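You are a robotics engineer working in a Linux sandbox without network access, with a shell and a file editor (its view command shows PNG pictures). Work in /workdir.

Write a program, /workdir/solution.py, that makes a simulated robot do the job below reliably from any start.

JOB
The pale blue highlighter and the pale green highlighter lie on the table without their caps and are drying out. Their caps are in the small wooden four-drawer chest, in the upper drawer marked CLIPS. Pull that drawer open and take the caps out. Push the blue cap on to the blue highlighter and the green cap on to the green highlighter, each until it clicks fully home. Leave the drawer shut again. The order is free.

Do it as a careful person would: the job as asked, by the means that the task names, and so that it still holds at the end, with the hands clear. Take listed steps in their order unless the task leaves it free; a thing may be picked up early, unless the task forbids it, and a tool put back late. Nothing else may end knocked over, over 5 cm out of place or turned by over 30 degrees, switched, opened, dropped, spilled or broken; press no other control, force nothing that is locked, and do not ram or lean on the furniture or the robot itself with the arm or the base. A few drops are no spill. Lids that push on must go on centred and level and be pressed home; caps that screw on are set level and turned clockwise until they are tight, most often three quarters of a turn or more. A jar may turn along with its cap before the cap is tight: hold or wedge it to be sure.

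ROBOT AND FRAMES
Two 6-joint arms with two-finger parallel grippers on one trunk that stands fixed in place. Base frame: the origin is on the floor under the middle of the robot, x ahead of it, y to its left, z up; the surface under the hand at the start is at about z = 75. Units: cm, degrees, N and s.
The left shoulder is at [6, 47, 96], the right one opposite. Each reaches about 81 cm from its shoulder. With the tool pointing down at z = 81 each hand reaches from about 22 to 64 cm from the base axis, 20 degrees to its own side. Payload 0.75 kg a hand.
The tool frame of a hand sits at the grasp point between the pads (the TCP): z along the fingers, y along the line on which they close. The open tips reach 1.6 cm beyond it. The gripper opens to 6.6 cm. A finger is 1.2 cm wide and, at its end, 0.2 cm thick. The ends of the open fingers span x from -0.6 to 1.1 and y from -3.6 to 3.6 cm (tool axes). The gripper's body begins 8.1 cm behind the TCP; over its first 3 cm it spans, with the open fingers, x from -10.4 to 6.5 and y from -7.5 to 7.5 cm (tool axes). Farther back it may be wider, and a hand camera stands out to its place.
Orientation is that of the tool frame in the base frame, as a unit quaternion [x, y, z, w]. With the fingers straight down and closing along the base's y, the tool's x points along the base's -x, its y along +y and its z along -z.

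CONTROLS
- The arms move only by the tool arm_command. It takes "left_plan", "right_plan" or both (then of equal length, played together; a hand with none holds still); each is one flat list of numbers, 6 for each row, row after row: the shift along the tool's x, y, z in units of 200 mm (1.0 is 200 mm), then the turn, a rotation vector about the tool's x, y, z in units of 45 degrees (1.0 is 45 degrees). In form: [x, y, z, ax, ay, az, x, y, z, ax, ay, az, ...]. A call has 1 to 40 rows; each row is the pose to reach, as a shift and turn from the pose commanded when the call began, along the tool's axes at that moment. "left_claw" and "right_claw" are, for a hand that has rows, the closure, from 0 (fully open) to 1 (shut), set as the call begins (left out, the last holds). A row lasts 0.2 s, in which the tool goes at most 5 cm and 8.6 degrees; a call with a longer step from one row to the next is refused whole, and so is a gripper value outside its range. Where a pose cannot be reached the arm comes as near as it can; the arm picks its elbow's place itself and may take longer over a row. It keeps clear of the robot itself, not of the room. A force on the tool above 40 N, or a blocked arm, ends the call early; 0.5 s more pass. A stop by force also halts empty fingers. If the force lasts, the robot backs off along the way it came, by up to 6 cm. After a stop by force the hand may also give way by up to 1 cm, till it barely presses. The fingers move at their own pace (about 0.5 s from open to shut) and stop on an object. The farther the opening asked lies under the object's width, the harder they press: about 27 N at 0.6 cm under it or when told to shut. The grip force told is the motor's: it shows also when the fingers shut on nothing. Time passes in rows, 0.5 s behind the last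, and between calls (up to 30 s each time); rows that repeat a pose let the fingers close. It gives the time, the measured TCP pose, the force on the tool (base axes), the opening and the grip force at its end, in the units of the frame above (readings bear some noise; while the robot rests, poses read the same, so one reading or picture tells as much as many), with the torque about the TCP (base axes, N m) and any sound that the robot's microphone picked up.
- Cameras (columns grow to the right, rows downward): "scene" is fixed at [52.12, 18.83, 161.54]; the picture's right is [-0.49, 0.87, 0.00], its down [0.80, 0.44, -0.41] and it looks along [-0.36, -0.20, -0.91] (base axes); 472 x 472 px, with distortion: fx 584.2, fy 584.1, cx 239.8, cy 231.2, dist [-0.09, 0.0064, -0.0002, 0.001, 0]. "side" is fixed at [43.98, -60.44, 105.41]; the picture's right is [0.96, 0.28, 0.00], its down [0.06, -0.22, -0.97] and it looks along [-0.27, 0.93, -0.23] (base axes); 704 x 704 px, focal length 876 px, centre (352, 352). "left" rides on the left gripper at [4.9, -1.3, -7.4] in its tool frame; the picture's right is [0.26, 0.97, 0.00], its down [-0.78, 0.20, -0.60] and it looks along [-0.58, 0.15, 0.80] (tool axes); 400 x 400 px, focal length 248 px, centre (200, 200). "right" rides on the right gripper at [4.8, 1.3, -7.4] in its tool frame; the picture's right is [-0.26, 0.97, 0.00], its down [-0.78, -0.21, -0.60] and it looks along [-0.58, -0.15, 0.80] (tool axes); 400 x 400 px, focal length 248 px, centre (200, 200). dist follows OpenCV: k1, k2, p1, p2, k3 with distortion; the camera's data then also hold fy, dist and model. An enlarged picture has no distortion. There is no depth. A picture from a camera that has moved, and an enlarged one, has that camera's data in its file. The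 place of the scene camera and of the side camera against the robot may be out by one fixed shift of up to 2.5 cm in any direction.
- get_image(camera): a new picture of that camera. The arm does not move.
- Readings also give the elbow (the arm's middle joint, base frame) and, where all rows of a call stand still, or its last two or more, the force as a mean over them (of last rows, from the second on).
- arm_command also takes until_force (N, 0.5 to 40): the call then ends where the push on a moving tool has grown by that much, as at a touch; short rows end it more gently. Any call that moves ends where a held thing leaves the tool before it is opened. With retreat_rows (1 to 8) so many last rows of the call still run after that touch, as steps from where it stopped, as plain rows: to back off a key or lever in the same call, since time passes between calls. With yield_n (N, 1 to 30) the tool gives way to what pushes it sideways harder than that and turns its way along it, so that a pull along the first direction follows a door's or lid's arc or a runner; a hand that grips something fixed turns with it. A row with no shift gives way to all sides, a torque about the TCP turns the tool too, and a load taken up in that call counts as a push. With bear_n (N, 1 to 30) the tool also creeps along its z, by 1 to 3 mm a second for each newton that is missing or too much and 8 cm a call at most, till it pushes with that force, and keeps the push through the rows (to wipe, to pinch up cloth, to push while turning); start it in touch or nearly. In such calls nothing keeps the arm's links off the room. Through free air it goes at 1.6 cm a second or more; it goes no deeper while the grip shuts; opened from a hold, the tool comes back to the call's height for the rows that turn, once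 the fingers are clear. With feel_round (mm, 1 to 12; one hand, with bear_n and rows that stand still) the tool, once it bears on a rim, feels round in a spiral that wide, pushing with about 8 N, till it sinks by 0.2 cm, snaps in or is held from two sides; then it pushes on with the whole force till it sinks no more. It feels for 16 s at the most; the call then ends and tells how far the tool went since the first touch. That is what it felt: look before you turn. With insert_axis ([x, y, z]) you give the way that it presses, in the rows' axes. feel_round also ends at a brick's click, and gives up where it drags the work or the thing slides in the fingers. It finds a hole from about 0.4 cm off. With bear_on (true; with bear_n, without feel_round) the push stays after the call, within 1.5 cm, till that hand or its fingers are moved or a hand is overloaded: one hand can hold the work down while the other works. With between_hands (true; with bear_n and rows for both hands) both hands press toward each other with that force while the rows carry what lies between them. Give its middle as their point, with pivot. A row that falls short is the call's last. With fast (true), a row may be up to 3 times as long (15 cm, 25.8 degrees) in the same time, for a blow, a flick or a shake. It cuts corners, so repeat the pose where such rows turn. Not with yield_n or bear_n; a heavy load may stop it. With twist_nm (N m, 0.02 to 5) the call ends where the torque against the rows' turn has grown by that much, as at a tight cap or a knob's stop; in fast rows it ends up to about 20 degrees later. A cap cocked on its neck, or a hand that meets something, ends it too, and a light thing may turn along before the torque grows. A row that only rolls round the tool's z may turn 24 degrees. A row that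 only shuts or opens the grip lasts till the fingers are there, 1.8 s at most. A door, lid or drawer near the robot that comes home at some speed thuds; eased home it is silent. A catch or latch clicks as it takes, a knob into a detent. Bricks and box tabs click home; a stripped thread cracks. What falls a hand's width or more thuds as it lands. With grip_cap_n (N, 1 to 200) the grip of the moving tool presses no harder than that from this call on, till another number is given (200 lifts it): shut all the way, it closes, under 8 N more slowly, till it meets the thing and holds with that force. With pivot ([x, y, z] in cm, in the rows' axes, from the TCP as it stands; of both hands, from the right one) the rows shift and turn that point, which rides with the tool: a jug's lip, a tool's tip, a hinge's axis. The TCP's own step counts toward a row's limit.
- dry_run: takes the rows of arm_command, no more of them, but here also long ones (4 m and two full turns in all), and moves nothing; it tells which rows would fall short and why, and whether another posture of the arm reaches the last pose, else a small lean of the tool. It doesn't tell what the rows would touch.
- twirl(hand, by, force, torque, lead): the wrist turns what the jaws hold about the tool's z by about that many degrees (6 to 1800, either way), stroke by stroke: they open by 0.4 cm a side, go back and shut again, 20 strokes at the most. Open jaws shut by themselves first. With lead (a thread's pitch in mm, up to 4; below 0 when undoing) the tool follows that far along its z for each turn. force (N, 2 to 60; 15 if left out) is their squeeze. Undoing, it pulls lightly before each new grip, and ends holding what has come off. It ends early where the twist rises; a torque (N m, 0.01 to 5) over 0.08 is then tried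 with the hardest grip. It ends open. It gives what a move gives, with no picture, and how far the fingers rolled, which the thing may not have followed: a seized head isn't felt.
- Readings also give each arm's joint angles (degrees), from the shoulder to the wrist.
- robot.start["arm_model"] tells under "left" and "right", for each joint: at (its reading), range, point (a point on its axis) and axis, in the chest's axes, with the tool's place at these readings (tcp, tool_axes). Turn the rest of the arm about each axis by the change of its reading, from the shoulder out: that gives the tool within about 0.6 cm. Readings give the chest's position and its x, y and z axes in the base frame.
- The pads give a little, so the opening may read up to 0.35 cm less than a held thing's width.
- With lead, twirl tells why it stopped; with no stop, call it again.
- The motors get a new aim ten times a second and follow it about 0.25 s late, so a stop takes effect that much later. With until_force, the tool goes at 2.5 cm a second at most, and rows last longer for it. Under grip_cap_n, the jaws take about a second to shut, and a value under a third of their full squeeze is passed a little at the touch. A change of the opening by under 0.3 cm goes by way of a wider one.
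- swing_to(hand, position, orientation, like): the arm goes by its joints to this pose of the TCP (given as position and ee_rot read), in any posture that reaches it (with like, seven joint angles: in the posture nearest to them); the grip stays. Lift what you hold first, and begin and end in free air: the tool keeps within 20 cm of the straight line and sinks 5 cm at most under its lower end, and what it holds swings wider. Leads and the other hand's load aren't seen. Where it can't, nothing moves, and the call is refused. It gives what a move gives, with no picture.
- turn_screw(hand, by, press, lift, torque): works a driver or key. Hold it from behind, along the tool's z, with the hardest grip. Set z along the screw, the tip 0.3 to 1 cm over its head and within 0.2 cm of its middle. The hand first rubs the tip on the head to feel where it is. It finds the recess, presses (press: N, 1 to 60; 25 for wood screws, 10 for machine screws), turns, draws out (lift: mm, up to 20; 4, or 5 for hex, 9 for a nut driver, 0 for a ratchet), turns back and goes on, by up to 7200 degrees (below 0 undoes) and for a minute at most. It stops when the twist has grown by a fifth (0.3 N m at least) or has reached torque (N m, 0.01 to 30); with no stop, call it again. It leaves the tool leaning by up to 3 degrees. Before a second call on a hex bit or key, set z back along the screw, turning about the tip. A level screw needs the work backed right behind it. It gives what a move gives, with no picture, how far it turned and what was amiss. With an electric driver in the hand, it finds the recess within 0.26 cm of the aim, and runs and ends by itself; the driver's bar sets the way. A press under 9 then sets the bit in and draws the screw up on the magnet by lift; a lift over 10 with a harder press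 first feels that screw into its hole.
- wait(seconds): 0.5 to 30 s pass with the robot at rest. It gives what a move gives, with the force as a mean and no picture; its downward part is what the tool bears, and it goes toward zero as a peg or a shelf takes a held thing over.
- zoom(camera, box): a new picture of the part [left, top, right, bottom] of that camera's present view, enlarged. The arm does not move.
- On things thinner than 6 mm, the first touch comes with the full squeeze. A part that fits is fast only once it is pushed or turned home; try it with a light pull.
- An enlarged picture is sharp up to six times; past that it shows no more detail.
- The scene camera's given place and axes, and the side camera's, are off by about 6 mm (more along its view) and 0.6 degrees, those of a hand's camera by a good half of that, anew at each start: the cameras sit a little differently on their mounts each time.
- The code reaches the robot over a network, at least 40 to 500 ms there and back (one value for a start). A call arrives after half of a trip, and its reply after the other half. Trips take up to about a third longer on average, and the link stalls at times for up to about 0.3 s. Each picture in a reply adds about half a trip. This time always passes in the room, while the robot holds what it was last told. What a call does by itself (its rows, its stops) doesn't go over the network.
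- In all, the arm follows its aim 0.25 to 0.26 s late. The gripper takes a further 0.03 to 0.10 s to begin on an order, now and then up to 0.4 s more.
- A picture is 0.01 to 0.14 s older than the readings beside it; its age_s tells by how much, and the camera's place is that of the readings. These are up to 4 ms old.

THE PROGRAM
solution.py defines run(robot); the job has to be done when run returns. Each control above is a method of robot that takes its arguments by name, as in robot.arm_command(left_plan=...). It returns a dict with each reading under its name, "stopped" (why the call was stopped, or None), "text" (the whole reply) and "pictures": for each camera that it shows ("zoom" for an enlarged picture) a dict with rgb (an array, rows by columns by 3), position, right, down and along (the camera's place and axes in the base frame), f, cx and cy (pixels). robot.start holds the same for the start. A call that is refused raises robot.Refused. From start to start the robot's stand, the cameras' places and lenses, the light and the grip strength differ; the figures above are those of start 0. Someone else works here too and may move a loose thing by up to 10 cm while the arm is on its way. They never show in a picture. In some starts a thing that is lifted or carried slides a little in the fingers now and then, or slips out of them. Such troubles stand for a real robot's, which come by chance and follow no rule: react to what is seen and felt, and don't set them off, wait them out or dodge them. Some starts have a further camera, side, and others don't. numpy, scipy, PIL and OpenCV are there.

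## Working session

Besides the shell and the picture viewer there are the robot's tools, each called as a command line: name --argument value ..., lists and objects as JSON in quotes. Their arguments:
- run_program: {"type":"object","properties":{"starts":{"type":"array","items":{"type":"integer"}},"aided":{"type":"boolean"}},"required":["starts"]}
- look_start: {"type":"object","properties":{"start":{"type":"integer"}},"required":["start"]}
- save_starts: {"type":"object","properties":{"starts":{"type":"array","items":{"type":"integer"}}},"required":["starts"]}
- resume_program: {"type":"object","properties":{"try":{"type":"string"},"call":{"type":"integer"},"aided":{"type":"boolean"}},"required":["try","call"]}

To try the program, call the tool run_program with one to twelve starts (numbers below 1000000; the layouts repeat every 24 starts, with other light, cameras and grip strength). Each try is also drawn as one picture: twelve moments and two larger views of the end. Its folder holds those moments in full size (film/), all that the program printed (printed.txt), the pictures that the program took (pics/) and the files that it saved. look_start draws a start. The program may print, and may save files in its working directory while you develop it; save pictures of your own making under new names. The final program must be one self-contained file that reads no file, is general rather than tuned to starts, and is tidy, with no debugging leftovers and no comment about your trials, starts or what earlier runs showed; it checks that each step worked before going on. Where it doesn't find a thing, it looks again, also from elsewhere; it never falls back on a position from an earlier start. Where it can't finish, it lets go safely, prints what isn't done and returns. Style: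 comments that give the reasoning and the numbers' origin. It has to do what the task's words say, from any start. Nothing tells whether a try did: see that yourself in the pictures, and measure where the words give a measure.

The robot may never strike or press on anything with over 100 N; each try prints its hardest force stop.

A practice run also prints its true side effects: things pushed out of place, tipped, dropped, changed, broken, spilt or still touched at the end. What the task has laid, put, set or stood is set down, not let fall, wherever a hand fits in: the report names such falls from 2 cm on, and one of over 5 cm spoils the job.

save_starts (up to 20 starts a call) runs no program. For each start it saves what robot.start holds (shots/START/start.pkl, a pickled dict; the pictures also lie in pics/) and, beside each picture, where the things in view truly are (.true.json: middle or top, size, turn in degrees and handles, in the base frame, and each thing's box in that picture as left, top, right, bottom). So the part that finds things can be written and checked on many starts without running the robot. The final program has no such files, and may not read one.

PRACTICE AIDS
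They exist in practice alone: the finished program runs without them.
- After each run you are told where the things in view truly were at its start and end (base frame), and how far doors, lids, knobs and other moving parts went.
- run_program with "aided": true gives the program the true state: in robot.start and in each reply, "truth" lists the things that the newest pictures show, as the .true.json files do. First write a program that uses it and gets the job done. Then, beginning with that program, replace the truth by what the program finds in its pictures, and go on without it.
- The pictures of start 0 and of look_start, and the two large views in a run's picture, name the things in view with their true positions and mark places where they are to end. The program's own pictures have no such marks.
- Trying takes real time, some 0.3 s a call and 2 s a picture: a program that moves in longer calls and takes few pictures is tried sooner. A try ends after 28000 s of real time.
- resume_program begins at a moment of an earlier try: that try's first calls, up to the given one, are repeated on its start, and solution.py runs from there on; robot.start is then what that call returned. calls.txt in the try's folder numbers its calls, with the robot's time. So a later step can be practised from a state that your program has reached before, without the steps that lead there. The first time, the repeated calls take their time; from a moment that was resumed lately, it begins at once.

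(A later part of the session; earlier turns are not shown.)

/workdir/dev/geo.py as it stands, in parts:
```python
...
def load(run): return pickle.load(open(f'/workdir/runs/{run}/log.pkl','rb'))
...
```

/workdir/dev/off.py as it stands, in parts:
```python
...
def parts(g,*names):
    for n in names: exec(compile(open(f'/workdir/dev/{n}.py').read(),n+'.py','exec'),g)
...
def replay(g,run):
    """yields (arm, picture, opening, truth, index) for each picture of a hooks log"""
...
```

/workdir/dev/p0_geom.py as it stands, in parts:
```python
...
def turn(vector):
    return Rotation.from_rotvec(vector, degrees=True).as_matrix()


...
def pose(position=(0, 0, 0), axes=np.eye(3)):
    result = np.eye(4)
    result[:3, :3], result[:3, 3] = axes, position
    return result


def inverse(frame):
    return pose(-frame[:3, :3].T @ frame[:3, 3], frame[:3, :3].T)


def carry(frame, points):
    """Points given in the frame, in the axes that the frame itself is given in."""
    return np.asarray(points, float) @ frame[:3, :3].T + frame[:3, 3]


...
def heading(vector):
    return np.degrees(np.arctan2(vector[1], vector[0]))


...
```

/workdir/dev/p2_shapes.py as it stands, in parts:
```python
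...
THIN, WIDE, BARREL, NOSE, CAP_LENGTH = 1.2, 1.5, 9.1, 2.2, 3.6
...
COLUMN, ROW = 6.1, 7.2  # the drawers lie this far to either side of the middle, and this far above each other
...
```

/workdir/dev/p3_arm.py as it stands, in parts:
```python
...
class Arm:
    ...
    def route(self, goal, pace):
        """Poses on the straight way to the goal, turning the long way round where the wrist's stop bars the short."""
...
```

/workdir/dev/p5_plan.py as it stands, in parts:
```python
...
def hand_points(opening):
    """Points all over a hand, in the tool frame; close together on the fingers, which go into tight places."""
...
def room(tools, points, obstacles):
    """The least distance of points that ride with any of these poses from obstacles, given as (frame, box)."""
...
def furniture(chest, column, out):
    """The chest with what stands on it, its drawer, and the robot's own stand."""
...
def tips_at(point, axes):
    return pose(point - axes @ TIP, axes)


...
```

```bash
cd /workdir; cat dev/p6_task.py dev/e8.py dev/hooks.py dev/off.py dev/mk.sh dev/d.sh dev/mont.py
```

```text
# ---------------------------------------------------------------- the job

COLOURS = ("blue", "green")


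class Job:
    def __init__(self, robot):
        self.robot, self.team = robot, []
        self.team += [Arm(robot, side, self.team) for side in ("left", "right")]
        self.left, self.right = self.team
        self.chest, self.column, self.out = None, -COLUMN, 0.0
        self.divide = {"left": -0.07, "right": -0.07}  # the tint between green and blue, for each hand's camera
        self.held = {}  # for each hand that holds something: its shape, and its frame in the tool frame

    # ------------------------------------------------------------ getting about

    def obstacles(self):
        return furniture(self.chest, self.column, self.out) if self.chest is not None else []

    @property
    def drawer(self):
        return self.chest @ pose((-self.out, self.column, 0))

    def travel(self, arm, goal, opening=None):
        """Goes to the goal, over the top if the straight way passes anything more closely than its ends do."""
        points = hand_points(max(arm.opening, opening or 0))
        if arm in self.held:
            points = np.vstack([points, carry(self.held[arm][1], np.vstack(self.held[arm][0]))])
        obstacles = self.obstacles() + [table(TABLE)] + hand_boxes(self.team[arm is self.left].tool)
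        needed = min(3.0, room([arm.tool, goal], points, obstacles) - 0.3)
        low = min(arm.tool[2, 3], goal[2, 3])
        for height in low + np.array([0, 4, 8, 12, 16, 20]):
            stops = [arm.tool] + [moved(end, Z * (height - end[2, 3])) if end[2, 3] < height else end for end in (arm.tool, goal)] + [goal]
            path = [moved(a, *np.split(difference(b, a) * share, 2)) for a, b in zip(stops, stops[1:]) for share in np.linspace(0, 1, 9)]
            if room(path, points, obstacles) > needed:
                break
        for before, stop in zip(stops, stops[1:]):
            if stop is not before or stop is goal:
                if arm.move(stop, 2.5, opening)["stopped"]:
                    raise Trouble(f"the {arm.side} arm was stopped on its way")
                opening = None

    def calibrate(self, arm, places):
        """Learns the camera's place on the hand. The dark fingers need something lighter behind them for that."""
        views = []
        for place in places:
            self.travel(arm, place, 3.0)
            arm.grip(3.0)
            views.append((arm.look(), arm.opening))
            arm.grip(arm.FULL)
            views.append((arm.look(), arm.opening))
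            if arm.learn_mount(views):
                return
        raise Trouble(f"the {arm.side} camera does not show its fingers clearly")

    # ------------------------------------------------------------ the drawer

    def see_chest(self, play=0.02, slack=1.2):
        """Updates the chest's place from a new picture, and tells whether it was where it was expected."""
        picture = self.left.look()
        fit, chest, out = fit_chest(picture, self.chest, self.column, self.out, play, slack)
        match = fit.share @ fit.seen / max(fit.seen.sum(), 1)
        show(fit, "chest"); dbg("chest", difference(chest, pose()), round(out, 2), fit.share, round(match, 2))
        if match > 0.55:
            self.chest, self.out = chest, out
        return picture if match > 0.55 else None

    def square_on(self, lean):
        return hand_axes(heading(self.chest[:3, 0]), lean)

    def find_chest(self):
        for x, y, yaw in ((24, 16, 0), (24, 2, -10), (24, 32, 15), (34, 16, 0), (30, -8, -25)):
            self.travel(self.left, pose((x, y, 105), hand_axes(yaw, 28)), self.left.FULL)
            self.chest = spot_chest(self.left.look())
            if self.chest is None:
                continue
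            front = carry(self.chest, (-12.6, -1, 0))
            self.travel(self.left, pose((front[0], front[1], 102), self.square_on(32)))
            self.chest = spot_chest(self.left.look())
            if self.chest is not None and self.see_chest():
                labels = [self.chest @ pose((0, column, LABEL_Z)) for column in (-COLUMN, COLUMN)]
                likeness = [word_likeness(self.left.look(carry(label, LABEL * 1.4)), label, "CLIPS") for label in labels]
                dbg("CLIPS", np.array(likeness))
                if max(likeness) > max(min(likeness) + 0.1, 0.55):
                    self.column = (-COLUMN, COLUMN)[np.argmax(likeness)]
                    return
        self.chest = None
        raise Trouble("no chest with an upper drawer marked CLIPS was found")

    def slide_drawer(self, goal):
        """Takes the knob, slides the drawer till it is out by so much, and lets go."""
        left = self.left

        def at_knob(back):  # leaning, so that the fingers, which widen toward the hand, stay off the drawer's front
            return self.drawer @ tips_at((-1.25, 0, KNOB_Z - 0.6), hand_axes(0, 30)) @ pose(-Z * back)

        self.travel(left, at_knob(9), 4.5)
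        for back in (5, 2, 0):
            if not self.see_chest():
                raise Trouble("the chest is not where it was")
            left.move(at_knob(back), 1.0)
        if self.see_chest(slack=0.5):
            left.settle(at_knob(0), 0.15)
        left.grip(0)
        if not 1.2 < left.opening < 1.7:  # the knob's head is 1.5 across
            left.grip(4.5)
            left.move(at_knob(9))
            raise Trouble("the fingers missed the knob")
        way, begin = -unit(self.chest[:3, 0] * (1, 1, 0)), left.tool
        left.move(moved(begin, way * (goal - self.out)), 0.6)  # 3 cm a second leaves the caps standing
        left.push(way * (goal - self.out - (left.tool - begin)[:3, 3] @ way), 0.3)
        self.out = float(np.clip(self.out + (left.tool - begin)[:3, 3] @ way, 0, TRAVEL))
        dbg("slid", difference(left.tool, begin), left.force, left.opening)
        left.grip(4.5)
        left.move(left.tool @ pose(-Z * 7))

    # ------------------------------------------------------------ picking up

    def sort(self, arm, things):
        """Names things of one kind by their colours. Two side by side set the divide, whatever the camera's cast."""
        things = sorted((thing for thing in things if np.isfinite(thing.tint)), key=lambda thing: -thing.seen * thing.share ** 4)[:2]
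        if len(things) == 2 and abs(things[0].tint - things[1].tint) > 0.08:
            self.divide[arm.side] = (things[0].tint + things[1].tint) / 2
        return {COLOURS[int(thing.tint < self.divide[arm.side])]: thing for thing in reversed(things)}

    def look_in_drawer(self):
        left = self.left
        axes = turn(Z * heading(self.chest[:3, 0])) @ turn(-Y * 10) @ hand_axes(-90, 0)
        self.travel(left, vantage(left, carry(self.drawer, (6, 0, 11)), 22, axes), left.FULL)
        picture = self.see_chest(slack=2.0)
        if not picture:
            raise Trouble("the open drawer is not where it was")
        picture = left.look(carry(self.drawer, TRAY))
        caps = in_drawer(picture, self.drawer)
        for cap in caps: show(cap.fit, "cap"); dbg("cap", carry(inverse(self.drawer), cap.middle), cap.frame[:3, 2], cap.share, round(cap.tint, 2))
        return self.sort(left, caps)

    def look_for_pen(self, colour):
        right = self.right
        for x, y in ((-0.5, -26), (-8, -26), (6, -26), (-0.5, -38), (-6, -16)):
            self.travel(right, vantage(right, carry(self.chest, (x, y, 0)) * (1, 1, 0) + Z * TABLE, 30, hand_axes(-90, -25)), right.FULL)
            things = on_table(right.look())
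            for pen in things: show(pen.fit, "pen"); dbg("table", pen.shape is PEN, pen.middle, pen.frame[:3, 2], round(pen.share, 2), pen.seen, round(pen.tint, 2))
            pens = self.sort(right, [thing for thing in things if thing.shape is PEN and thing.share > 0.82])
            if colour in pens:
                return pens[colour], [thing for thing in things if thing is not pens[colour]]
        raise Trouble(f"the {colour} highlighter was not found")

    def choose_grip(self, arm, thing, others):
        """The hand's pose in the thing's frame, and the opening, that leave the most room on the way down."""
        upright = abs(thing.frame[2, 2]) > 0.7
        obstacles = self.obstacles() + [(other.frame, np.vstack(other.shape)) for other in others]
        obstacles.append(table(thing.middle[2] - (1.8 if upright else 0.6) - 1))
        # The nib or the mouth goes to the camera's side of the fingers, where it can be seen.
        ahead = pose() if thing.shape is PEN else pose(axes=turn(X * 180))
        along = -1.6 if thing.shape is PEN else 1.8
        options = []
        for spin in (0, 90, 180, 270):
            for lean in (20, 12, 28) if upright else (60, 70, 80):
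                for roll in (0, -7, 7, -13, 13, -18, 18):
                    axes = ahead[:3, :3] @ turn(Z * spin) @ turn(-Y * lean) @ turn(X * roll)
                    grip = tips_at(Z * along - (0 if upright else 0.2) * thing.frame[2, :3], axes)
                    tool = thing.frame @ grip
                    if tool[2, 2] > -0.7:
                        continue
                    for opening in (3.4, 2.8, 2.3):
                        free = room([moved(tool, Z * up) for up in (0, 1.5, 3, 6)], hand_points(opening), obstacles)
                        worth = (min(free, 0.6) + 0.12 * opening - 0.006 * abs(roll) - 0.004 * abs(lean - (20 if upright else 60))
                                 - 0.2 * (spin % 180 > 0) + 0.2 * tool[1, 0] * upright)
                        options.append((worth, free, grip, opening, (spin, lean, roll)))
        for worth, free, grip, opening, what in sorted(options, key=lambda option: -option[0])[:60]:
            if free > 0.05 and arm.reaches(thing.frame @ grip):
                dbg("grip", what, opening, round(free, 2))
                return grip, opening
        raise Trouble("there is no room for the fingers")

    def pick(self, arm, thing, others):
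        """Comes down on the thing, looking again at every stage, and lifts it."""
        grip, opening = self.choose_grip(arm, thing, others)
        upright, level = abs(thing.frame[2, 2]) > 0.7, thing.frame
        self.travel(arm, moved(thing.frame @ grip, Z * 9), 4.5)
        for height, slack in ((5, 2.0), (2.5, 1.0), (0, 0.6), (0, 0.6), (0, 0.4), (None, 0.4)):
            picture = arm.look(carry(thing.frame, np.vstack(thing.shape))[:, None] + box(*[(-slack - 0.5, slack + 0.5)] * 3))
            picture.hidden += [carry(other.frame, other.shape[0]) + thing.middle - carry(level, middle_of(thing.shape)) for other in others]
            guess = pose(thing.middle, (level if upright else thing.frame)[:3, :3]) @ pose(-middle_of(thing.shape))
            guess = Sight(picture, thing.shape, thing.measure, 0.02).sweep([guess], picture.frame[:3, :3], [slack] * 3, (0.12, 0.12, 0.5))
            thing = Thing(picture, thing.shape, guess, thing.measure, [1, 1, 1, 2, 2, 3] if upright else [1, 1, 1, 3, 3, 0.1], 0.3)
            miss = difference(thing.frame @ grip, arm.tool)
            show(thing.fit, "pick"); dbg("pick", height, thing.middle, round(thing.share, 2), thing.seen, miss)
            if thing.share < 0.6:
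                arm.move(moved(arm.tool, Z * 6))
                raise Trouble("it is no longer where it was seen")
            if height is None or np.linalg.norm(miss[:3]) < 0.22:
                break
            arm.move(moved(thing.frame @ grip, Z * height), 1.0, opening if height <= 5 else None)
        self.held[arm] = thing.shape, inverse(arm.tool) @ thing.frame
        arm.grip(0)
        dbg("shut", arm.opening)
        if not 1.0 < arm.opening < 1.75:
            del self.held[arm]
            arm.grip(opening)
            arm.move(moved(arm.tool, Z * 9))
            raise Trouble("the fingers missed it")
        arm.move(moved(arm.tool, Z * 8), 1.0)

    # ------------------------------------------------------------ putting the cap on

    def plan_meeting(self):
        """The pen's frame for the meeting, and the cap's turn about it. Both cameras are to look down on the joint,
        so that it shows lit against the table; and it is to be as low as room and reach allow."""
        (_, pen), (_, cap) = self.held[self.right], self.held[self.left]
        obstacles, points = self.obstacles() + [table(TABLE)], hand_points(WIDE)
        spin = 180 - heading(carry(inverse(pen), self.right.mount[:3, 3] * (1, 0, 1)))  # puts the camera on top
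        twist = turn(Z * 180 * round((180 - spin - heading(carry(inverse(cap), self.left.mount[:3, 3] * (1, 0, 1)))) / 180))
        for height in (10, 13, 16, 19, 23):
            for rise in (15, 25, 5, 35):
                for x, y, yaw in box((-3, -6), (-25, -28, -22), (0, 20)):
                    place = carry(self.chest, (x, y, 0)) * (1, 1, 0) + Z * (TABLE + height)
                    frame = pose(place, turn(Z * (90 + yaw)) @ turn(Y * (90 - rise)) @ turn(Z * spin))
                    right = frame @ inverse(pen)
                    lefts = [frame @ pose(Z * gap, twist) @ inverse(cap) for gap in (0, 7)]
                    if (room([right] + lefts, points, obstacles) > 3.5 and room(lefts, points, hand_boxes(right)) > 0
                            and self.right.reaches(right) and all(map(self.left.reaches, lefts))):
                        dbg("meet", place, rise, x, y, yaw, spin, turn_vector(twist))
                        return frame, twist
        raise Trouble("the hands cannot bring cap and pen together")

    def holding(self, arm):
        """The frame of what the hand holds, as that arm reads it."""
        return arm.tool @ self.held[arm][1]

    def fingers_of(self, arm, bridge):
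        return [carry(bridge @ arm.tool, solid) for part in fingers(arm.opening) for solid in part]

    def greet(self):
        """Finds the held pen in the left camera, and so the bridge: what turns the right arm's readings into the left's."""
        pen = self.holding(self.right)
        picture = self.left.look(carry(pen, box((-5, 5), (-5, 5), (-BARREL, NOSE + 2))))
        picture.hidden.append(carry(self.holding(self.left), CAP[0]))
        guesses = [nudged(pen, (0, 0, 0, a, b, 0)) for a in (-6, 0, 6) for b in (-7, 0, 7)]
        guess = Sight(picture, PEN, brightness, 0.02).sweep(guesses, picture.frame[:3, :3], (4.5, 4.5, 4), (0.2, 0.2, 2))
        seen = Thing(picture.without(self.fingers_of(self.right, guess @ inverse(pen))), PEN, guess, brightness, [1.5, 1.5, 1.5, 5, 5, 4], 0.5)
        show(seen.fit, "greet"); dbg("greet", difference(seen.frame, pen), seen.share, seen.seen, seen.fit.doubt)
        if seen.share < 0.55:
            raise Trouble("the left camera does not find the pen in the right hand")
        self.bridge = seen.frame @ inverse(pen)

    def see_joint(self, slack):
        """Fits pen and cap in both cameras at once; returns the cap's frame in the pen's."""
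        left, right = self.team
        pen, cap, bridge = self.holding(right), self.holding(left), self.bridge
        sights = []
        for arm, other, pen_here, cap_here, across in ((right, left, pen, inverse(bridge) @ cap, inverse(bridge)), (left, right, bridge @ pen, cap, bridge)):
            picture = arm.look(np.vstack([carry(pen_here, box((-1.5, 1.5), (-1.5, 1.5), (-5,))), carry(cap_here, box((-1, 1), (-1, 1), (CAP_LENGTH + 0.5,)))]))
            picture = picture.without(self.fingers_of(other, across))
            sights += [Sight(picture.without([carry(cap_here, CAP[0])]), PEN, brightness, 0.012),
                       Sight(picture.without([carry(pen_here, solid) for solid in PEN]), CAP, brightness, 0.012)]

        def parts(x):
            return nudged(pen, x[:6]), nudged(cap, x[6:12]), bridge @ nudged(pen, x[12:]) @ inverse(pen)

        def place(x):
            new_pen, new_cap, new_bridge = parts(x)
            return [new_pen, inverse(new_bridge) @ new_cap, new_bridge @ new_pen, new_cap]

        fit = Fit(sights, place, [0.2, 0.1, 0.2, 2, 3, 2] * 2 + [0.5, 0.5, 0.5, 2, 2, 2], narrowing(sights[0].picture, pen[:3, 3], slack))
        pen, cap, self.bridge = parts(fit.x)
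        self.held = {right: (PEN, inverse(right.tool) @ pen), left: (CAP, inverse(left.tool) @ cap)}
        joint = inverse(self.bridge @ pen) @ cap
        show(fit, "joint"); dbg("joint", difference(joint, pose(axes=self.twist)), fit.share, fit.seen, "x", fit.x, true_joint())
        return joint

    def cap_at(self, gap, shift=(0, 0, 0)):
        """The left hand's pose for the cap to be in line with the pen, that far from its shoulder."""
        return moved(self.bridge @ self.holding(self.right) @ pose(Z * gap, self.twist), shift) @ inverse(self.held[self.left][1])

    def prepare(self):
        self.calibrate(self.right, [pose((x, y, 101), hand_axes(0, lean)) for x, y, lean in ((38, -20, 12), (42, -28, 30), (34, -12, 45))])
        self.calibrate(self.left, [pose((x, y, 105), hand_axes(0, lean)) for x, y, lean in ((24, 16, 28), (30, 24, 40), (26, 6, 15))])


def run(robot):
    j=Job(robot); L,R=j.team
    j.prepare(); j.find_chest(); j.slide_drawer(TRAVEL)
    caps=j.look_in_drawer()
    j.pick(L,caps['blue'],[caps['green']])
    for k in range(3):
        try: j.pick(R,*j.look_for_pen('blue')); break
        except Trouble as e: dbg(e)
    F,j.twist=j.plan_meeting(); j.bridge=pose()
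    j.travel(R,F@inverse(j.held[R][1])); j.travel(L,j.cap_at(7,Z*2)); dbg(L.joints,R.joints,difference(j.cap_at(7,Z*2),L.tool))
    j.greet()
    for gap,slack in ((4.5,.6),(3.3,.4),(2.7,.3),(2.7,.2)):
        L.settle(j.cap_at(gap),.07,.6); dbg(gap,difference(j.cap_at(gap),L.tool)); j.see_joint(slack)
    robot.get_image(camera='side')
    pickle.dump((j.held[L][1],j.held[R][1],L.mount,R.mount,j.chest,j.out,j.bridge,j.twist,L.aim,R.aim,L.sag,R.sag),open('state.pkl','wb'))

# ======== development hooks
import pickle, sys, time, os
np.set_printoptions(precision=2, suppress=True, linewidth=220)
LOG=[]; TRUTH={}
class Spy:
    def __init__(s,r): s._r=r; s.start=r.start; s.Refused=r.Refused; s.t=0; s.n=0; s._keep(r.start)
    def _keep(s,r):
        if r.get('truth'): TRUTH['now']=r['truth']
        if 'time' in r: s.t=r['time']
    def __getattr__(s,k):
        f=getattr(s._r,k)
        def g(**a):
            s.n+=1
            r=f(**a); s._keep(r)
            LOG.append((k,a,{x:y for x,y in r.items()}))
            if r.get('text') and any(w in r['text'].lower() for w in('sound','click','heard','thud')): dbg('   TEXT',[l for l in r['text'].split('\n') if any(w in l.lower() for w in('sound','click','heard','thud'))])
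            if r.get('stopped'): dbg('   STOP',r['stopped'])
            for key in r:
                if 'sound' in key or 'hear' in key: dbg('   SOUND',key,r[key])
            return r
        return g
def truth(name): return [t for t in TRUTH.get('now',[]) if t['name']==name]
def true_joint():
    P=[t for t in truth('highlighter') if t['centre'][2]>78]; C=[t for t in truth('highlighter cap') if t['tilt']>20 and t['centre'][2]>78]
    if not P or not C: return ''
    def d(t): a,b=np.radians([t['yaw']+180,t['tilt']]); return np.array([np.cos(a)*np.sin(b),np.sin(a)*np.sin(b),np.cos(b)])
    p,c=P[0],C[0]; z=d(p); z=z*np.sign(z[1]); w=d(c); w=w*np.sign(w[1]); y=unit(np.cross(Z,z)); x=np.cross(y,z)
    v=np.array(c['centre'])-1.8*w-np.array(p['centre'])-3.45*z
    return f"TRUE {np.array([v@x,v@y,v@z])} {p['yaw']:.0f}/{p['tilt']} {c['yaw']:.0f}/{c['tilt']}"
NF=[0]
_fit_init=Fit.__init__
def _spy_fit(self,sights,place,spread,reaches,start=None):
    _fit_init(self,sights,place,spread,reaches,start)
    self._dbg=(sights,place(np.zeros(len(spread)) if start is None else np.array(start,float)))
Fit.__init__=_spy_fit
def show(fit,name):
    sights,f0=fit._dbg; pics={}
    for s,a,b in zip(sights,f0,fit.frames):
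        p=s.picture
        if id(p) not in pics:
            im=np.ascontiguousarray((255*(p.rgb[...,::-1]/255.)**.75).astype(np.uint8))
            cs,_=cv2.findContours(s.blocked.astype(np.uint8),cv2.RETR_LIST,cv2.CHAIN_APPROX_NONE); cv2.drawContours(im,cs,-1,(140,90,0),1)
            pics[id(p)]=im
        im=pics[id(p)]
        for q in p.project(carry(a,outline(p,s.solids,a,8)[0])):
            if abs(q).max()<1e4: cv2.circle(im,(int(q[0]),int(q[1])),0,(255,0,255),-1)
        pts,nr,fd,cl=s.edges(b,4); px=p.project(carry(b,pts)); ok=cl&(abs(((px-fd)*nr).sum(1))<1.5)
        for q,o in zip(px,ok): cv2.circle(im,(int(q[0]*8-4),int(q[1]*8-4)),7,(0,200,0) if o else (0,0,255),-1,cv2.LINE_AA,3)
    os.makedirs('dbg',exist_ok=True)
    for im in pics.values():
        NF[0]+=1
        cv2.putText(im,f'{np.round(fit.share,2)} {fit.seen}',(3,im.shape[0]-6),0,.42,(0,255,255),1,cv2.LINE_AA)
        cv2.imwrite(f'dbg/{NF[0]:03d}_{name}.jpg',im,[1,90])
SPY=[None]
def dbg(*a):
    with open('dbg.txt','a') as f: print(f'[{SPY[0].n} t={SPY[0].t:.0f}]',*a,file=f)
_run=run
def run(robot):
    SPY[0]=Spy(robot)
    try: _run(SPY[0])
    except Exception as e:
        import traceback; dbg(traceback.format_exc()); print('CRASH',repr(e))
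    finally: pickle.dump((robot.start,LOG),open('log.pkl','wb'))
from viz import *
import viz
def parts(g,*names):
    for n in names: exec(compile(open(f'/workdir/dev/{n}.py').read(),n+'.py','exec'),g)
class Fake:
    def __init__(s,start): s.start=start
def replay(g,run):
    """yields (arm, picture, opening, truth, index) for each picture of a hooks log"""
    st,log=loadlog(run); rb=Fake(st); team=[]; team+=[g['Arm'](rb,s,team) for s in('left','right')]
    out=[]; tr=st.get('truth')
    for i,(k,a,r) in enumerate(log):
        if 'left_position' in r:
            for arm in team: arm.note(r)
        if r.get('truth'): tr=r['truth']
        if k in('get_image','zoom') and a['camera'] in('left','right'):
            arm=team[a['camera']=='right']; out.append((arm,list(r['pictures'].values())[0],arm.opening,tr,i+1))
    return team,out
def mk(g,arm,data,opening):
    p=g['Picture'](data); p.tool=p.frame@g['inverse'](arm.given_mount); p.frame=p.tool@arm.mount
    p.hidden=[g['carry'](p.tool,s) for part in g['fingers'](opening) for s in part]; return p
#!/bin/bash
cd /workdir/dev; cat p0_geom.py p1_fit.py p2_shapes.py p3_arm.py p4_find.py "$@" hooks.py > ../solution.py; python3 -m py_compile ../solution.py && wc -l ../solution.py
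#!/bin/bash
# usage: d.sh run [first line]
tail -n +${2:-1} /workdir/runs/$1*/dbg.txt | sed 's/np.float64//g; s/np.float32//g; s/np.int64//g; s/  */ /g' | cut -c1-260
import sys,glob
from PIL import Image,ImageDraw
def mont(files,out,cols=4,size=400):
    rows=(len(files)+cols-1)//cols
    W=Image.new('RGB',(min(cols,len(files))*size,rows*size))
    for i,f in enumerate(files):
        im=Image.open(f).convert('RGB'); im.thumbnail((size,size)) if max(im.size)>size else None
        if max(im.size)<size:
            s=size/max(im.size); im=im.resize((int(im.size[0]*s),int(im.size[1]*s)),Image.BICUBIC)
        ImageDraw.Draw(im).text((2,2),f.split('/')[-1][:-4],fill=(255,255,0))
        W.paste(im,((i%cols)*size,(i//cols)*size))
    W.save(out)
if __name__=='__main__':
    cols,size=int(sys.argv[1]),int(sys.argv[2])
    mont(sys.argv[3:],'/workdir/pics/m.png',cols,size)
```

```bash
cd /workdir; dev/d.sh 014; ls runs/014_start2 runs/014_start2/dbg runs/014_start2/pics | head -120; cat dev/viz.py
```

```text
[19 t=23] chest [44.21 17.58 75.26 1.82 -1.13 -0.82] 0.0 [1. 1. 1. 1. 0.95] 0.98
[21 t=23] CLIPS [0.73 0.49]
[24 t=29] chest [44.14 17.35 75.32 1.85 -0.98 -1.07] 0.0 [1. 1. 1. 1. 0.96] 0.98
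[26 t=31] chest [44.11 17.24 75.27 1.74 -0.72 -1.32] 0.01 [1. 1. 1. 1. 0.93] 0.97
[28 t=33] chest [44.06 17.18 75.22 1.76 -0.57 -1.42] 0.01 [1. 1. 0. 1. 0.95] 0.98
[30 t=35] chest [44.03 17.13 75.19 1.83 -0.53 -1.42] 0.01 [1. 1. 0. 1. 0.96] 0.98
[34 t=44] slid [-10.96 0.24 0.03 0.05 -0.36 -0.23] [ 7. -15.5 -7.6] 1.42
[39 t=54] chest [43.85 17.77 75.14 1.4 -0.36 -1.93] 10.97 [0.94 0. 0.62 0. 1. ] 0.92
[40 t=54] cap [ 7.61 -0.28 9.89] [-0.02 -0.02 1. ] 1.0 0.0
[40 t=54] cap [ 7.52 -4.14 10.1 ] [-0.01 -0.03 1. ] 1.0 -0.25
[40 t=54] grip (0, 20, -18) 3.4 0.61
[43 t=59] pick 5 [40.08 11.05 84.45] 1.0 92 [-0.03 -0.22 -9.34 0.47 0.88 0.86]
[45 t=61] pick 2.5 [40.03 10.91 84.56] 1.0 108 [-0.02 -0.2 -5.03 -0.06 -0.23 -0.85]
[47 t=63] pick 0 [40. 10.79 84.58] 0.98 127 [-0.03 -0.01 -2.42 0.16 -0.01 -0.2 ]
[49 t=65] pick 0 [39.98 10.69 84.63] 0.79 120 [-0.07 -0.09 0.05 -1.33 0.22 0.19]
[50 t=67] shut 1.36
[54 t=76] table True [47.15 -7.71 76.09] [ 0.09 1. -0. ] 0.98 55 -0.17
[54 t=76] table True [36.59 -6.97 75.86] [0.05 1. 0. ] 0.92 52 0.07
[54 t=76] grip (180, 60, 0) 3.4 1.16
[57 t=81] pick 5 [37.7 -7.21 71.77] 0.72 98 [ 1.17 -0.36 -13.15 0.57 0.11 -4.57]
[59 t=84] pick 2.5 [38.74 -7.26 73.98] 0.52 147 [ 1.28 -0.07 -3.15 -1.52 0.23 -1.85]
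[60 t=86] it is no longer where it was seen
[63 t=90] table True [47.13 -7.69 76.07] [ 0.09 1. -0. ] 0.98 53 -0.17
[63 t=90] table True [36.56 -6.94 75.97] [0.07 1. 0.01] 0.94 52 0.05
[63 t=90] grip (180, 60, 0) 3.4 1.17
[66 t=96] pick 5 [37.78 -7.97 76.49] 0.66 123 [ 1.19 -1.16 -8.57 -0.07 0.31 -4.35]
[68 t=98] pick 2.5 [38.12 -9.5 76.28] 0.99 142 [ 0.49 -1.6 -5.15 2.81 -0.42 -0.42]
[70 t=100] pick 0 [ 38.77 -10.02 76.35] 0.98 161 [ 0.66 -0.48 -2.43 0.11 0.4 -0.49]
[72 t=102] pick 0 [ 39.01 -10.17 76.26] 0.99 161 [ 0.11 -0.21 -0.21 -1.12 0.25 -0.33]
[74 t=104] pick 0 [ 38.99 -10.13 76.25] 0.99 169 [-0.12 -0.1 -0.14 -0.42 -0.29 0.5 ]
[75 t=106] shut 1.36
[76 t=108] meet [37.01 -7. 94. ] 35 -6.0 -25.0 20.0 359.07597265720756 [ -0. -0. -180.]
[80 t=122] [ 48.1 18.9 81. 35.4 57.6 138.6] [ 28.3 27.7 100.2 74.6 68.7 57.1] [-0.02 0.01 -0.26 -0.4 0.03 -0.26]
[81 t=122] greet [-2.48 0.5 -2.65 5.83 2.39 0.67] 0.9032258064516129 31 [0.33 0.24 0.63 1.79 2.46 3.26]
[85 t=129] 4.5 [-0.22 0.14 -0.25 0.22 0.21 -0.25]
[87 t=129] joint [-0.36 -0.37 4.79 2.17 -1.43 -0.1 ] [0.56 0.33 0.83 0.24] [100 6 53 62] x [-0.02 -0.06 0.09 -2.72 1.34 0.13 -0.02 -0.01 0.32 -0.07 -1.76 0.15 -0.23 0.08 -0.09 0.34 2.13 0.17] TRUE [-2.61 -0.93 5.72] -61/59 121/54
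[91 t=135] 3.3 [-0.11 0.13 -0.18 0.19 0.52 0.11]
[93 t=135] joint [-0.34 -0.15 3.4 -0.33 -0.32 -0.3 ] [0.5 0.29 0.77 0.32] [101 41 61 57] x [-0.02 0.03 -0. -0.21 -0.04 -0.12 0.11 -0.03 0.09 0.69 0.25 -0.02 -0.03 0.04 -0.04 -0.31 0.49 0. ] TRUE [-2.26 -0.51 4.31] -61/59 122/55
[97 t=141] 2.7 [-0.03 0.01 -0.03 -0.17 0.48 0.41]
[99 t=141] joint [-0.01 0.04 2.76 0.3 1.51 -0.71] [0.5 0.34 0.81 0.34] [103 41 57 53] x [ 0.03 -0.01 0.03 -0. -1.08 0.08 0.05 -0.02 0.04 -1.2 -0.38 0.1 -0.05 0.01 -0.05 0.91 -0.02 0.07] TRUE [-1.86 -0.38 3.61] -61/59 121/55
[101 t=144] 2.7 [ 0.01 0.01 -0.04 -0. 0. -0.29]
[103 t=144] joint [-0.05 0.02 2.73 0.44 0.49 -0.18] [0.53 0.34 0.75 0.32] [100 41 55 53] x [ 0.06 0.01 0. 0.15 -0.57 0.21 0.01 0.01 -0.02 -1.07 0.19 -0.02 -0.03 -0.02 -0.03 0.25 -0.11 0.13] TRUE [-1.92 -0.38 3.57] -61/59 123/54
runs/014_start2:
calls.txt
dbg
dbg.txt
film
film.png
log.pkl
pics
printed.txt
solution.py
state.pkl

runs/014_start2/dbg:
001_chest.jpg
002_chest.jpg
003_chest.jpg
004_chest.jpg
005_chest.jpg
006_chest.jpg
007_chest.jpg
008_chest.jpg
009_chest.jpg
010_chest.jpg
011_chest.jpg
012_chest.jpg
013_chest.jpg
014_chest.jpg
015_chest.jpg
016_chest.jpg
017_chest.jpg
018_chest.jpg
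019_chest.jpg
020_chest.jpg
021_chest.jpg
022_chest.jpg
023_chest.jpg
024_chest.jpg
025_chest.jpg
026_chest.jpg
027_chest.jpg
028_chest.jpg
029_chest.jpg
030_chest.jpg
031_cap.jpg
032_cap.jpg
033_pick.jpg
034_pick.jpg
035_pick.jpg
036_pick.jpg
037_pen.jpg
038_pen.jpg
039_pick.jpg
040_pick.jpg
041_pen.jpg
042_pen.jpg
043_pick.jpg
044_pick.jpg
045_pick.jpg
046_pick.jpg
047_pick.jpg
048_greet.jpg
049_joint.jpg
050_joint.jpg
051_joint.jpg
052_joint.jpg
053_joint.jpg
054_joint.jpg
055_joint.jpg
056_joint.jpg
057_joint.jpg
058_joint.jpg
059_joint.jpg
060_joint.jpg
061_joint.jpg
062_joint.jpg
063_joint.jpg
064_joint.jpg

runs/014_start2/pics:
000_left.json
000_left.png
000_right.json
000_right.png
000_scene.json
000_scene.png
000_side.json
000_side.png
004_right.json
004_right.png
007_right.json
007_right.png
012_left.json
012_left.png
014_left.json
014_left.png
018_left.json
018_left.png
021_left.json
021_left.png
022_left.json
022_left.png
024_zoom.json
024_zoom.png
025_zoom.json
025_zoom.png
028_left.json
028_left.png
031_left.json
031_left.png
033_left.json
033_left.png
035_left.json
035_left.png
048_left.json
048_left.png
049_zoom.json
049_zoom.png
052_zoom.json
052_zoom.png
055_zoom.json
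import sys,pickle,glob,json,time; sys.path.insert(0,'/workdir/dev')
import numpy as np
np.set_printoptions(precision=2, suppress=True, linewidth=200)
def load_parts(*names):
    g=sys._getframe(1).f_globals
    for n in names: exec(compile(open(f'/workdir/dev/{n}.py').read(),n+'.py','exec'),g)
import cv2
def base(pic,s=1,g=0.7):
    im=(255*(np.clip(pic.rgb[...,::-1],0,255)/255.)**g).astype(np.uint8)
    return cv2.resize(im,None,fx=s,fy=s,interpolation=cv2.INTER_CUBIC) if s!=1 else np.ascontiguousarray(im)
def dots(im,px,col=(0,0,255),s=1,r=1):
    for p in px:
        if np.all(np.abs(p)<1e4): cv2.circle(im,(int(p[0]*s*8-4),int(p[1]*s*8-4)),int(r*8),col,-1,cv2.LINE_AA,3)
def text(im,t,y=12): cv2.putText(im,str(t),(3,y),0,.42,(0,255,255),1,cv2.LINE_AA)
def sheet(ims,cols=4,out='/workdir/pics/m.png',scale=1):
    h=max(i.shape[0] for i in ims); w=max(i.shape[1] for i in ims)
    W=np.zeros((((len(ims)+cols-1)//cols)*h,min(cols,len(ims))*w,3),np.uint8)
    for k,i in enumerate(ims): W[k//cols*h:k//cols*h+i.shape[0],k%cols*w:k%cols*w+i.shape[1]]=i
    if scale!=1: W=cv2.resize(W,None,fx=scale,fy=scale,interpolation=cv2.INTER_AREA)
    cv2.imwrite(out,W)
def loadlog(run): return pickle.load(open(f'/workdir/runs/{run}/log.pkl','rb'))
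def rawpic(e): return list(e[3]['pictures'].values())[0]
def start(s): return pickle.load(open(f'/workdir/shots/{s}/start.pkl','rb'))
def draw(im,pic,solids,frame,col=(0,0,255),s=1,r=1):
    g=sys._getframe(1).f_globals
    pts=g['outline'](pic,solids,frame)[0]; dots(im,pic.project(g['carry'](frame,pts)),col,s,r)
```

View /workdir/pics/m.png

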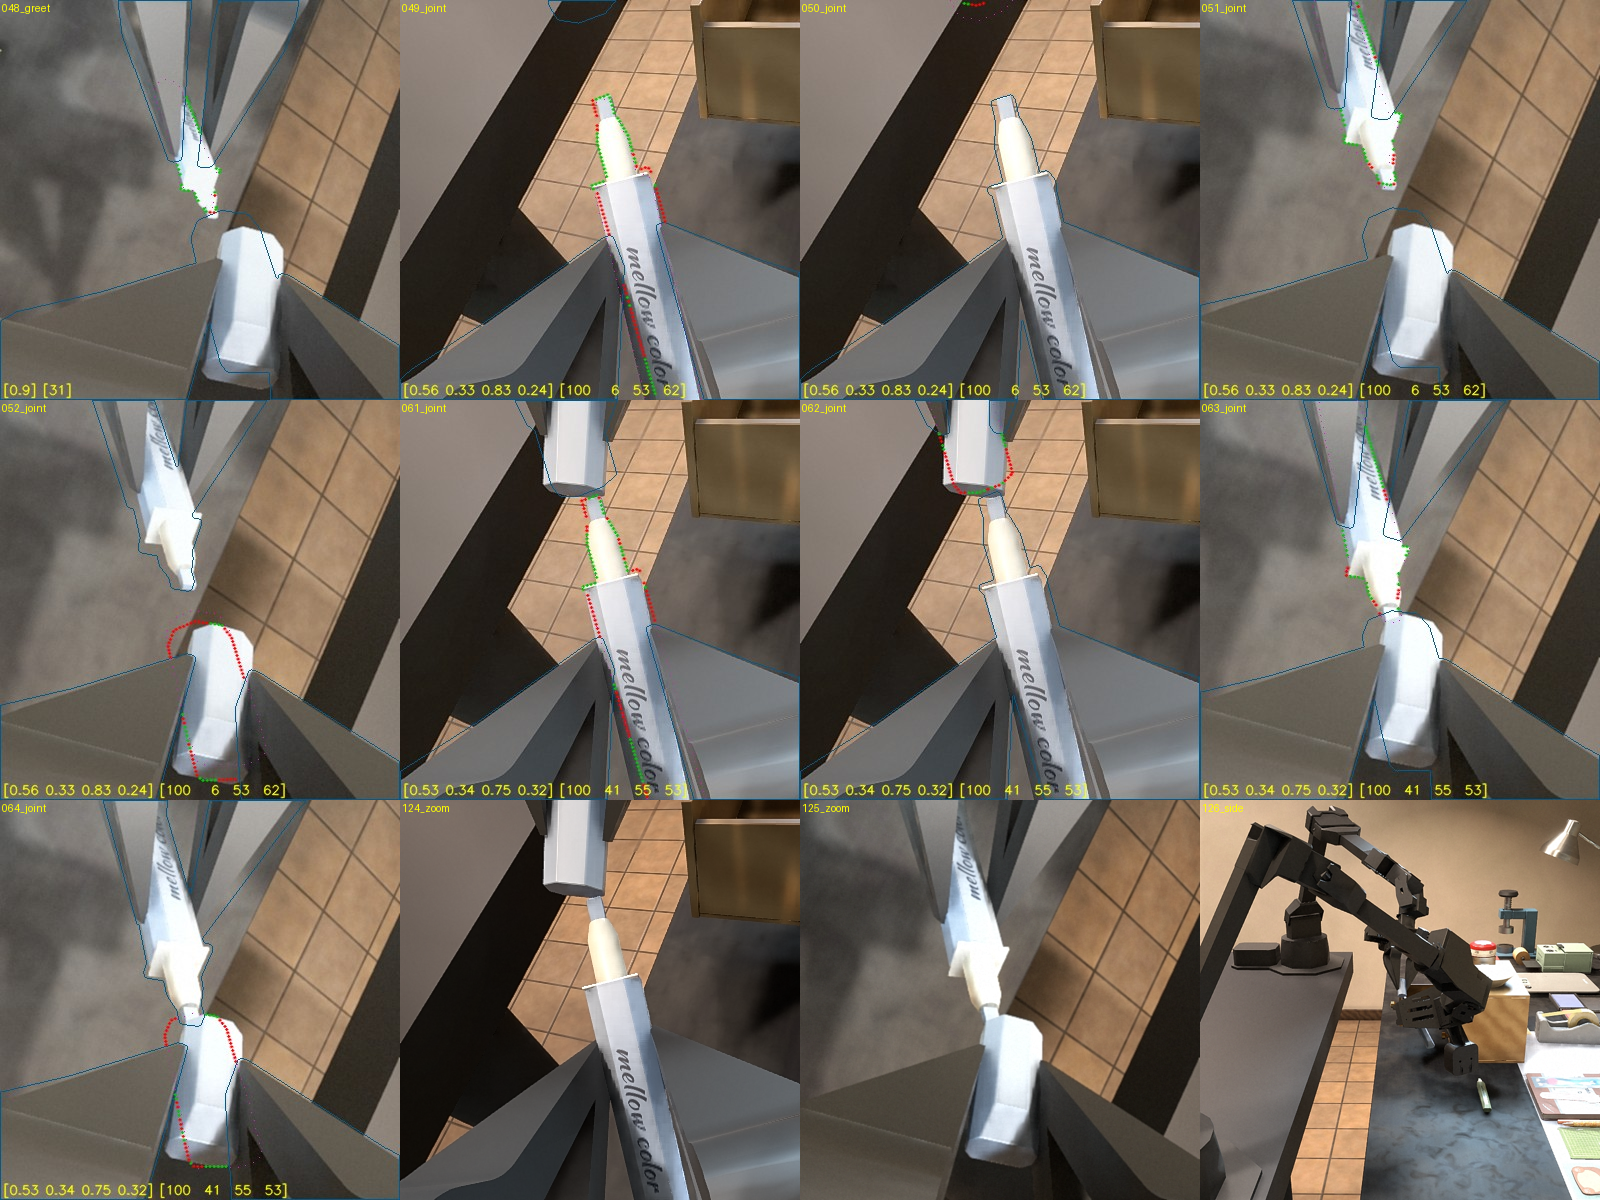

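View /workdir/start0/pics/000_scene.png

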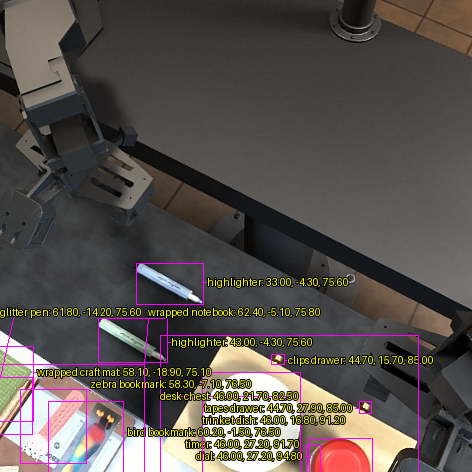

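```bash
cd /workdir/dev; cat > t11.py <<'E'
from off import *
G=globals(); parts(G,'p0_geom','p1_fit','p2_shapes','p3_arm','p4_find','p5_plan')
team,pics=replay(G,'014_start2'); L,R=team
print(L.model['range'].T, L.model['point'], L.model['tcp'],L.model['at'])
cap,pen,Lm,Rm,chest,out,*_=pickle.load(open('/workdir/runs/014_start2/state.pkl','rb'))
print(pen,cap)
pen=inverse(tips_at(Z*-1.6,turn(Z*180)@turn(-Y*60))); cap=inverse(tips_at(Z*1.8,turn(X*180)@turn(-Y*20)))
print(pen,cap)
spin = 180 - heading(carry(inverse(pen), R.mount[:3, 3] * (1, 0, 1)))
twist = turn(Z * 180 * round((180 - spin - heading(carry(inverse(cap), L.mount[:3, 3] * (1, 0, 1)))) / 180))
pts=hand_points(WIDE)
for cx,cy in ((51,16.7),(41,16.7),(46,11.7),(46,21.7)):
  chest=pose((cx-7.5,cy,75)); obs=furniture(chest,-COLUMN,11)
  print('chest',cx,cy)
  for h,rise,yaw in ((10,20,0),(10,30,0),(13,20,0),(13,30,0),(10,20,-15),(10,20,15),(13,20,15)):
    line=''
    for x in (-5.5,4.5):
      for y in (-26,-30,-34,-38):
        frame = pose((cx-7.5+x,cy+y,75+h), turn(Z * (90 + yaw)) @ turn(Y * (90 - rise)) @ turn(Z * spin))
        right = frame @ inverse(pen); lefts = [frame @ pose(Z * gap, twist) @ inverse(cap) for gap in (0, 6)]
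        jl=L.route(lefts[0],5); jr=R.route(right,5)
        line+=f" |{room([right]+lefts,pts,obs):5.1f} {'L' if jl[2] else '-'}{'R' if jr[2] else '-'}{jl[1][-1][0][2]:4.0f}"
    print(h,rise,yaw,line,jl[1][-1][0].round(),jr[1][-1][0].round())
E
python3 t11.py
```

```text
[[-175. -104.    0.    2. -175. -105. -175.]
 [ 175.   70.    0.  178.  175.  126.  175.]] [[ 6.   47.   -4.8 ]
 [ 6.   47.    0.  ]
 [ 6.   47.    0.  ]
 [13.72 40.36 28.84]
 [28.79 27.38 26.74]
 [36.33 20.89 25.69]
 [36.23 20.98 15.21]] [36.14 21.06  5.71] [40.72  8.22  0.   87.81  0.01 84.7  40.59]
[[-0.5  -0.05  0.86  1.79]
 [-0.   -1.   -0.06 -0.09]
 [ 0.87 -0.03  0.5   2.41]
 [ 0.    0.    0.    1.  ]] [[ 0.94  0.   -0.35  0.86]
 [ 0.1  -0.96  0.26 -0.41]
 [-0.33 -0.28 -0.9   2.78]
 [ 0.    0.    0.    1.  ]]
[[-0.5   0.    0.87  1.81]
 [-0.   -1.    0.    0.  ]
 [ 0.87 -0.    0.5   2.41]
 [ 0.    0.    0.    1.  ]] [[ 0.94 -0.   -0.34  1.04]
 [ 0.   -1.    0.   -0.  ]
 [-0.34 -0.   -0.94  3.3 ]
 [ 0.    0.    0.    1.  ]]
chest 51 16.7
10 20 0  | -2.0 LR  81 | -2.0 LR  70 | -2.0 LR  56 |  1.5 -R  35 | -6.0 LR  53 | -5.6 -R  35 | -2.5 -R   5 |  1.5 -R   2 [ 50.  88.   2.  29.  74. 144.] [ 10.  31. 102.  63.  58.  58.]
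10 30 0  | -2.0 LR  73 | -0.6 LR  60 | -0.2 LR  42 |  2.3 -R  11 | -4.7 -R  40 | -4.7 -R  13 | -1.7 -R   3 |  2.3 -R   6 [ 52.  82.   6.  13.  84. 160.] [  7.  36. 102.  74.  64.  48.]
13 20 0  | -2.0 LR  80 | -1.4 LR  69 | -0.7 LR  55 |  1.5 -R  33 | -4.7 LR  52 | -4.7 -R  32 | -2.5 -R   2 |  1.5 -R  20 [ 50.  68.  20.  40.  59. 133.] [ 10.  28. 101.  61.  60.  63.]
13 30 0  | -0.6 LR  71 | -0.0 LR  58 |  0.2 LR  39 |  3.2 -R   8 | -4.3 -R  37 | -3.6 -R  10 | -1.3 -R  10 |  2.3 -R   3 [ 52.  82.   3.  14.  87. 162.] [  7.  32. 102.  72.  65.  52.]
10 20 -15  | -5.7 LR  68 | -3.8 LR  55 | -1.3 LR  35 |  1.3 -R  18 | -6.3 -R  17 | -5.3 -R   5 | -2.9 -R  10 |  0.4 -R  12 [ 48.  77.  12.  43.  74. 134.] [ 12.  25. 113.  77.  45.  57.]
10 20 15  | -0.2 -R  89 | -0.1 LR  78 | -0.2 LR  66 |  1.3 LR  49 | -5.3 LR  67 | -4.4 LR  53 | -3.5 -R  32 |  0.4 -R  20 [ 54.  74.  20.  21.  53. 150.] [10. 38. 88. 54. 71. 58.]
13 20 15  |  0.1 LR  88 | -0.1 LR  77 |  0.2 LR  65 |  2.4 LR  47 | -4.9 LR  66 | -3.9 LR  52 | -2.7 -R  30 |  0.4 -R  17 [ 54.  73.  17.  19.  59. 153.] [10. 35. 87. 53. 73. 61.]
chest 41 16.7
10 20 0  | -2.0 LR  99 | -2.0 LR  88 | -2.0 LR  77 |  1.5 LR  63 | -6.0 LR  81 | -5.6 LR  70 | -2.5 LR  56 |  1.5 -R  35 [ 57.  64.  35.  38.  42. 128.] [ 13.  19. 125.  73.  51.  46.]
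10 30 0  | -2.0 LR  91 | -0.6 LR  80 | -0.2 LR  67 |  2.3 LR  49 | -4.7 LR  73 | -4.7 LR  60 | -1.7 LR  42 |  2.3 -R  11 [ 59.  79.  11.  21.  68. 147.] [ 10.  24. 126.  82.  60.  34.]
13 20 0  | -2.0 LR  98 | -1.4 LR  88 | -0.7 LR  76 |  1.5 LR  62 | -4.7 LR  80 | -4.7 LR  69 | -2.5 LR  55 |  1.5 -R  33 [ 57.  62.  33.  35.  46. 131.] [ 13.  14. 125.  69.  53.  53.]
13 30 0  | -0.6 LR  89 | -0.0 LR  78 |  0.2 LR  65 |  3.2 LR  47 | -4.3 LR  71 | -3.6 LR  58 | -1.3 LR  39 |  2.3 -R   8 [ 59.  79.   8.  20.  74. 149.] [ 10.  19. 126.  79.  60.  40.]
10 20 -15  | -5.7 LR  90 | -3.8 LR  79 | -1.3 LR  66 | -0.5 LR  50 | -6.3 LR  68 | -5.3 LR  55 | -2.9 LR  35 |  0.4 -R  18 [ 54.  76.  18.  40.  69. 124.] [ 16.  14. 135.  91.  41.  42.]
10 20 15  | -1.4 -R 103 | -1.4 -R  93 | -1.4 LR  81 | -1.4 LR  68 | -5.3 -R  89 | -4.4 LR  78 | -3.5 LR  66 |  0.4 LR  49 [ 62.  57.  49.  23.  27. 150.] [ 12.  25. 114.  60.  62.  47.]
13 20 15  | -0.0 -R 102 | -0.1 LR  92 | -0.0 LR  80 | -0.0 LR  67 | -4.9 LR  88 | -3.9 LR  77 | -2.7 LR  65 |  0.4 LR  47 [ 62.  55.  47.  21.  30. 153.] [ 12.  21. 114.  58.  65.  52.]
chest 46 11.7
10 20 0  | -2.0 LR  78 | -2.0 LR  65 | -2.0 LR  47 |  1.5 -R  12 | -6.0 LR  53 | -5.6 -R  31 | -2.5 -R  18 |  1.5 -R  17 [ 56.  76.  17.  36.  60. 139.] [  4.  24. 116.  64.  59.  49.]
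10 30 0  | -2.0 LR  68 | -0.6 LR  52 | -0.2 -R  24 |  2.3 -R   7 | -4.7 -R  38 | -4.7 -R   9 | -1.7 -R  18 |  2.3 -R  20 [ 58.  66.  20.  25.  65. 149.] [  1.  29. 116.  72.  65.  39.]
13 20 0  | -2.0 LR  77 | -1.4 LR  64 | -0.7 LR  46 |  1.5 -R  10 | -4.7 LR  51 | -4.7 -R  28 | -2.5 -R  15 |  1.5 -R  15 [ 56.  78.  15.  30.  68. 143.] [  4.  20. 115.  61.  61.  54.]
13 30 0  | -0.6 LR  66 | -0.0 LR  50 |  0.2 -R  18 |  3.2 -R   4 | -4.3 -R  34 | -3.6 -R   6 | -1.3 -R  16 |  2.3 -R  19 [ 58.  66.  19.  24.  69. 151.] [  1.  25. 116.  70.  67.  44.]
10 20 -15  | -5.7 LR  66 | -3.8 LR  50 | -1.3 -R  19 |  1.3 -R   2 | -6.3 -R  22 | -5.3 -R   8 | -2.9 -R   6 |  0.4 -R   9 [ 53.  80.   9.  33.  75. 139.] [  5.  19. 126.  78.  47.  47.]
10 20 15  | -0.2 LR  84 | -0.1 LR  71 | -0.2 LR  56 |  1.3 -R  30 | -5.3 LR  65 | -4.4 LR  49 | -3.5 -R  15 |  0.4 -R   6 [ 60.  81.   6.   8.  60. 168.] [  4.  30. 104.  53.  70.  49.]
13 20 15  |  0.1 LR  83 | -0.1 LR  70 |  0.2 LR  54 |  2.4 -R  27 | -4.9 LR  63 | -3.9 LR  47 | -2.7 -R  16 |  0.4 -R   4 [ 60.  82.   4.   5.  65. 170.] [  4.  27. 103.  52.  73.  52.]
chest 46 21.7
10 20 0  | -2.0 LR 102 | -2.0 LR  93 | -2.0 LR  83 |  1.5 LR  72 | -6.0 LR  82 | -5.6 LR  72 | -2.5 LR  60 |  1.5 LR  44 [ 50.  60.  44.  45.  44. 116.] [ 19.  27. 111.  71.  50.  56.]
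10 30 0  | -2.0 LR  95 | -0.6 LR  86 | -0.2 LR  74 |  2.3 LR  61 | -4.7 LR  74 | -4.7 LR  63 | -1.7 LR  48 |  2.3 -R  20 [ 52.  69.  20.  27.  61. 135.] [ 16.  31. 112.  82.  57.  43.]
13 20 0  | -2.0 LR 101 | -1.4 LR  92 | -0.7 LR  82 |  1.5 LR  71 | -4.7 LR  81 | -4.7 LR  71 | -2.5 LR  59 |  1.5 LR  42 [ 50.  57.  42.  42.  46. 120.] [ 19.  23. 110.  67.  52.  62.]
13 30 0  | -0.6 LR  94 | -0.0 LR  84 |  0.2 LR  73 |  3.2 LR  59 | -4.3 LR  73 | -3.6 LR  61 | -1.3 LR  46 |  2.3 -R  14 [ 52.  69.  14.  25.  66. 138.] [ 16.  26. 112.  80.  58.  48.]
10 20 -15  | -5.7 LR  92 | -3.8 LR  83 | -1.3 LR  72 |  1.3 LR  58 | -6.3 LR  67 | -5.3 LR  55 | -2.9 LR  38 |  0.4 -R   5 [ 47.  88.   5.  41.  78. 124.] [ 22.  21. 121.  87.  38.  53.]
10 20 15  | -0.2 -R 108 | -0.1 -R  99 | -0.2 LR  89 |  1.3 LR  78 | -5.3 -R  91 | -4.4 LR  82 | -3.5 LR  71 |  0.4 LR  57 [ 55.  53.  57.  37.  27. 133.] [17. 33. 99. 59. 63. 57.]
13 20 15  |  0.1 -R 107 | -0.1 -R  98 |  0.2 LR  88 |  2.4 LR  77 | -4.9 LR  90 | -3.9 LR  81 | -2.7 LR  70 |  0.4 LR  56 [ 55.  50.  56.  33.  30. 137.] [17. 29. 98. 57. 66. 61.]
```

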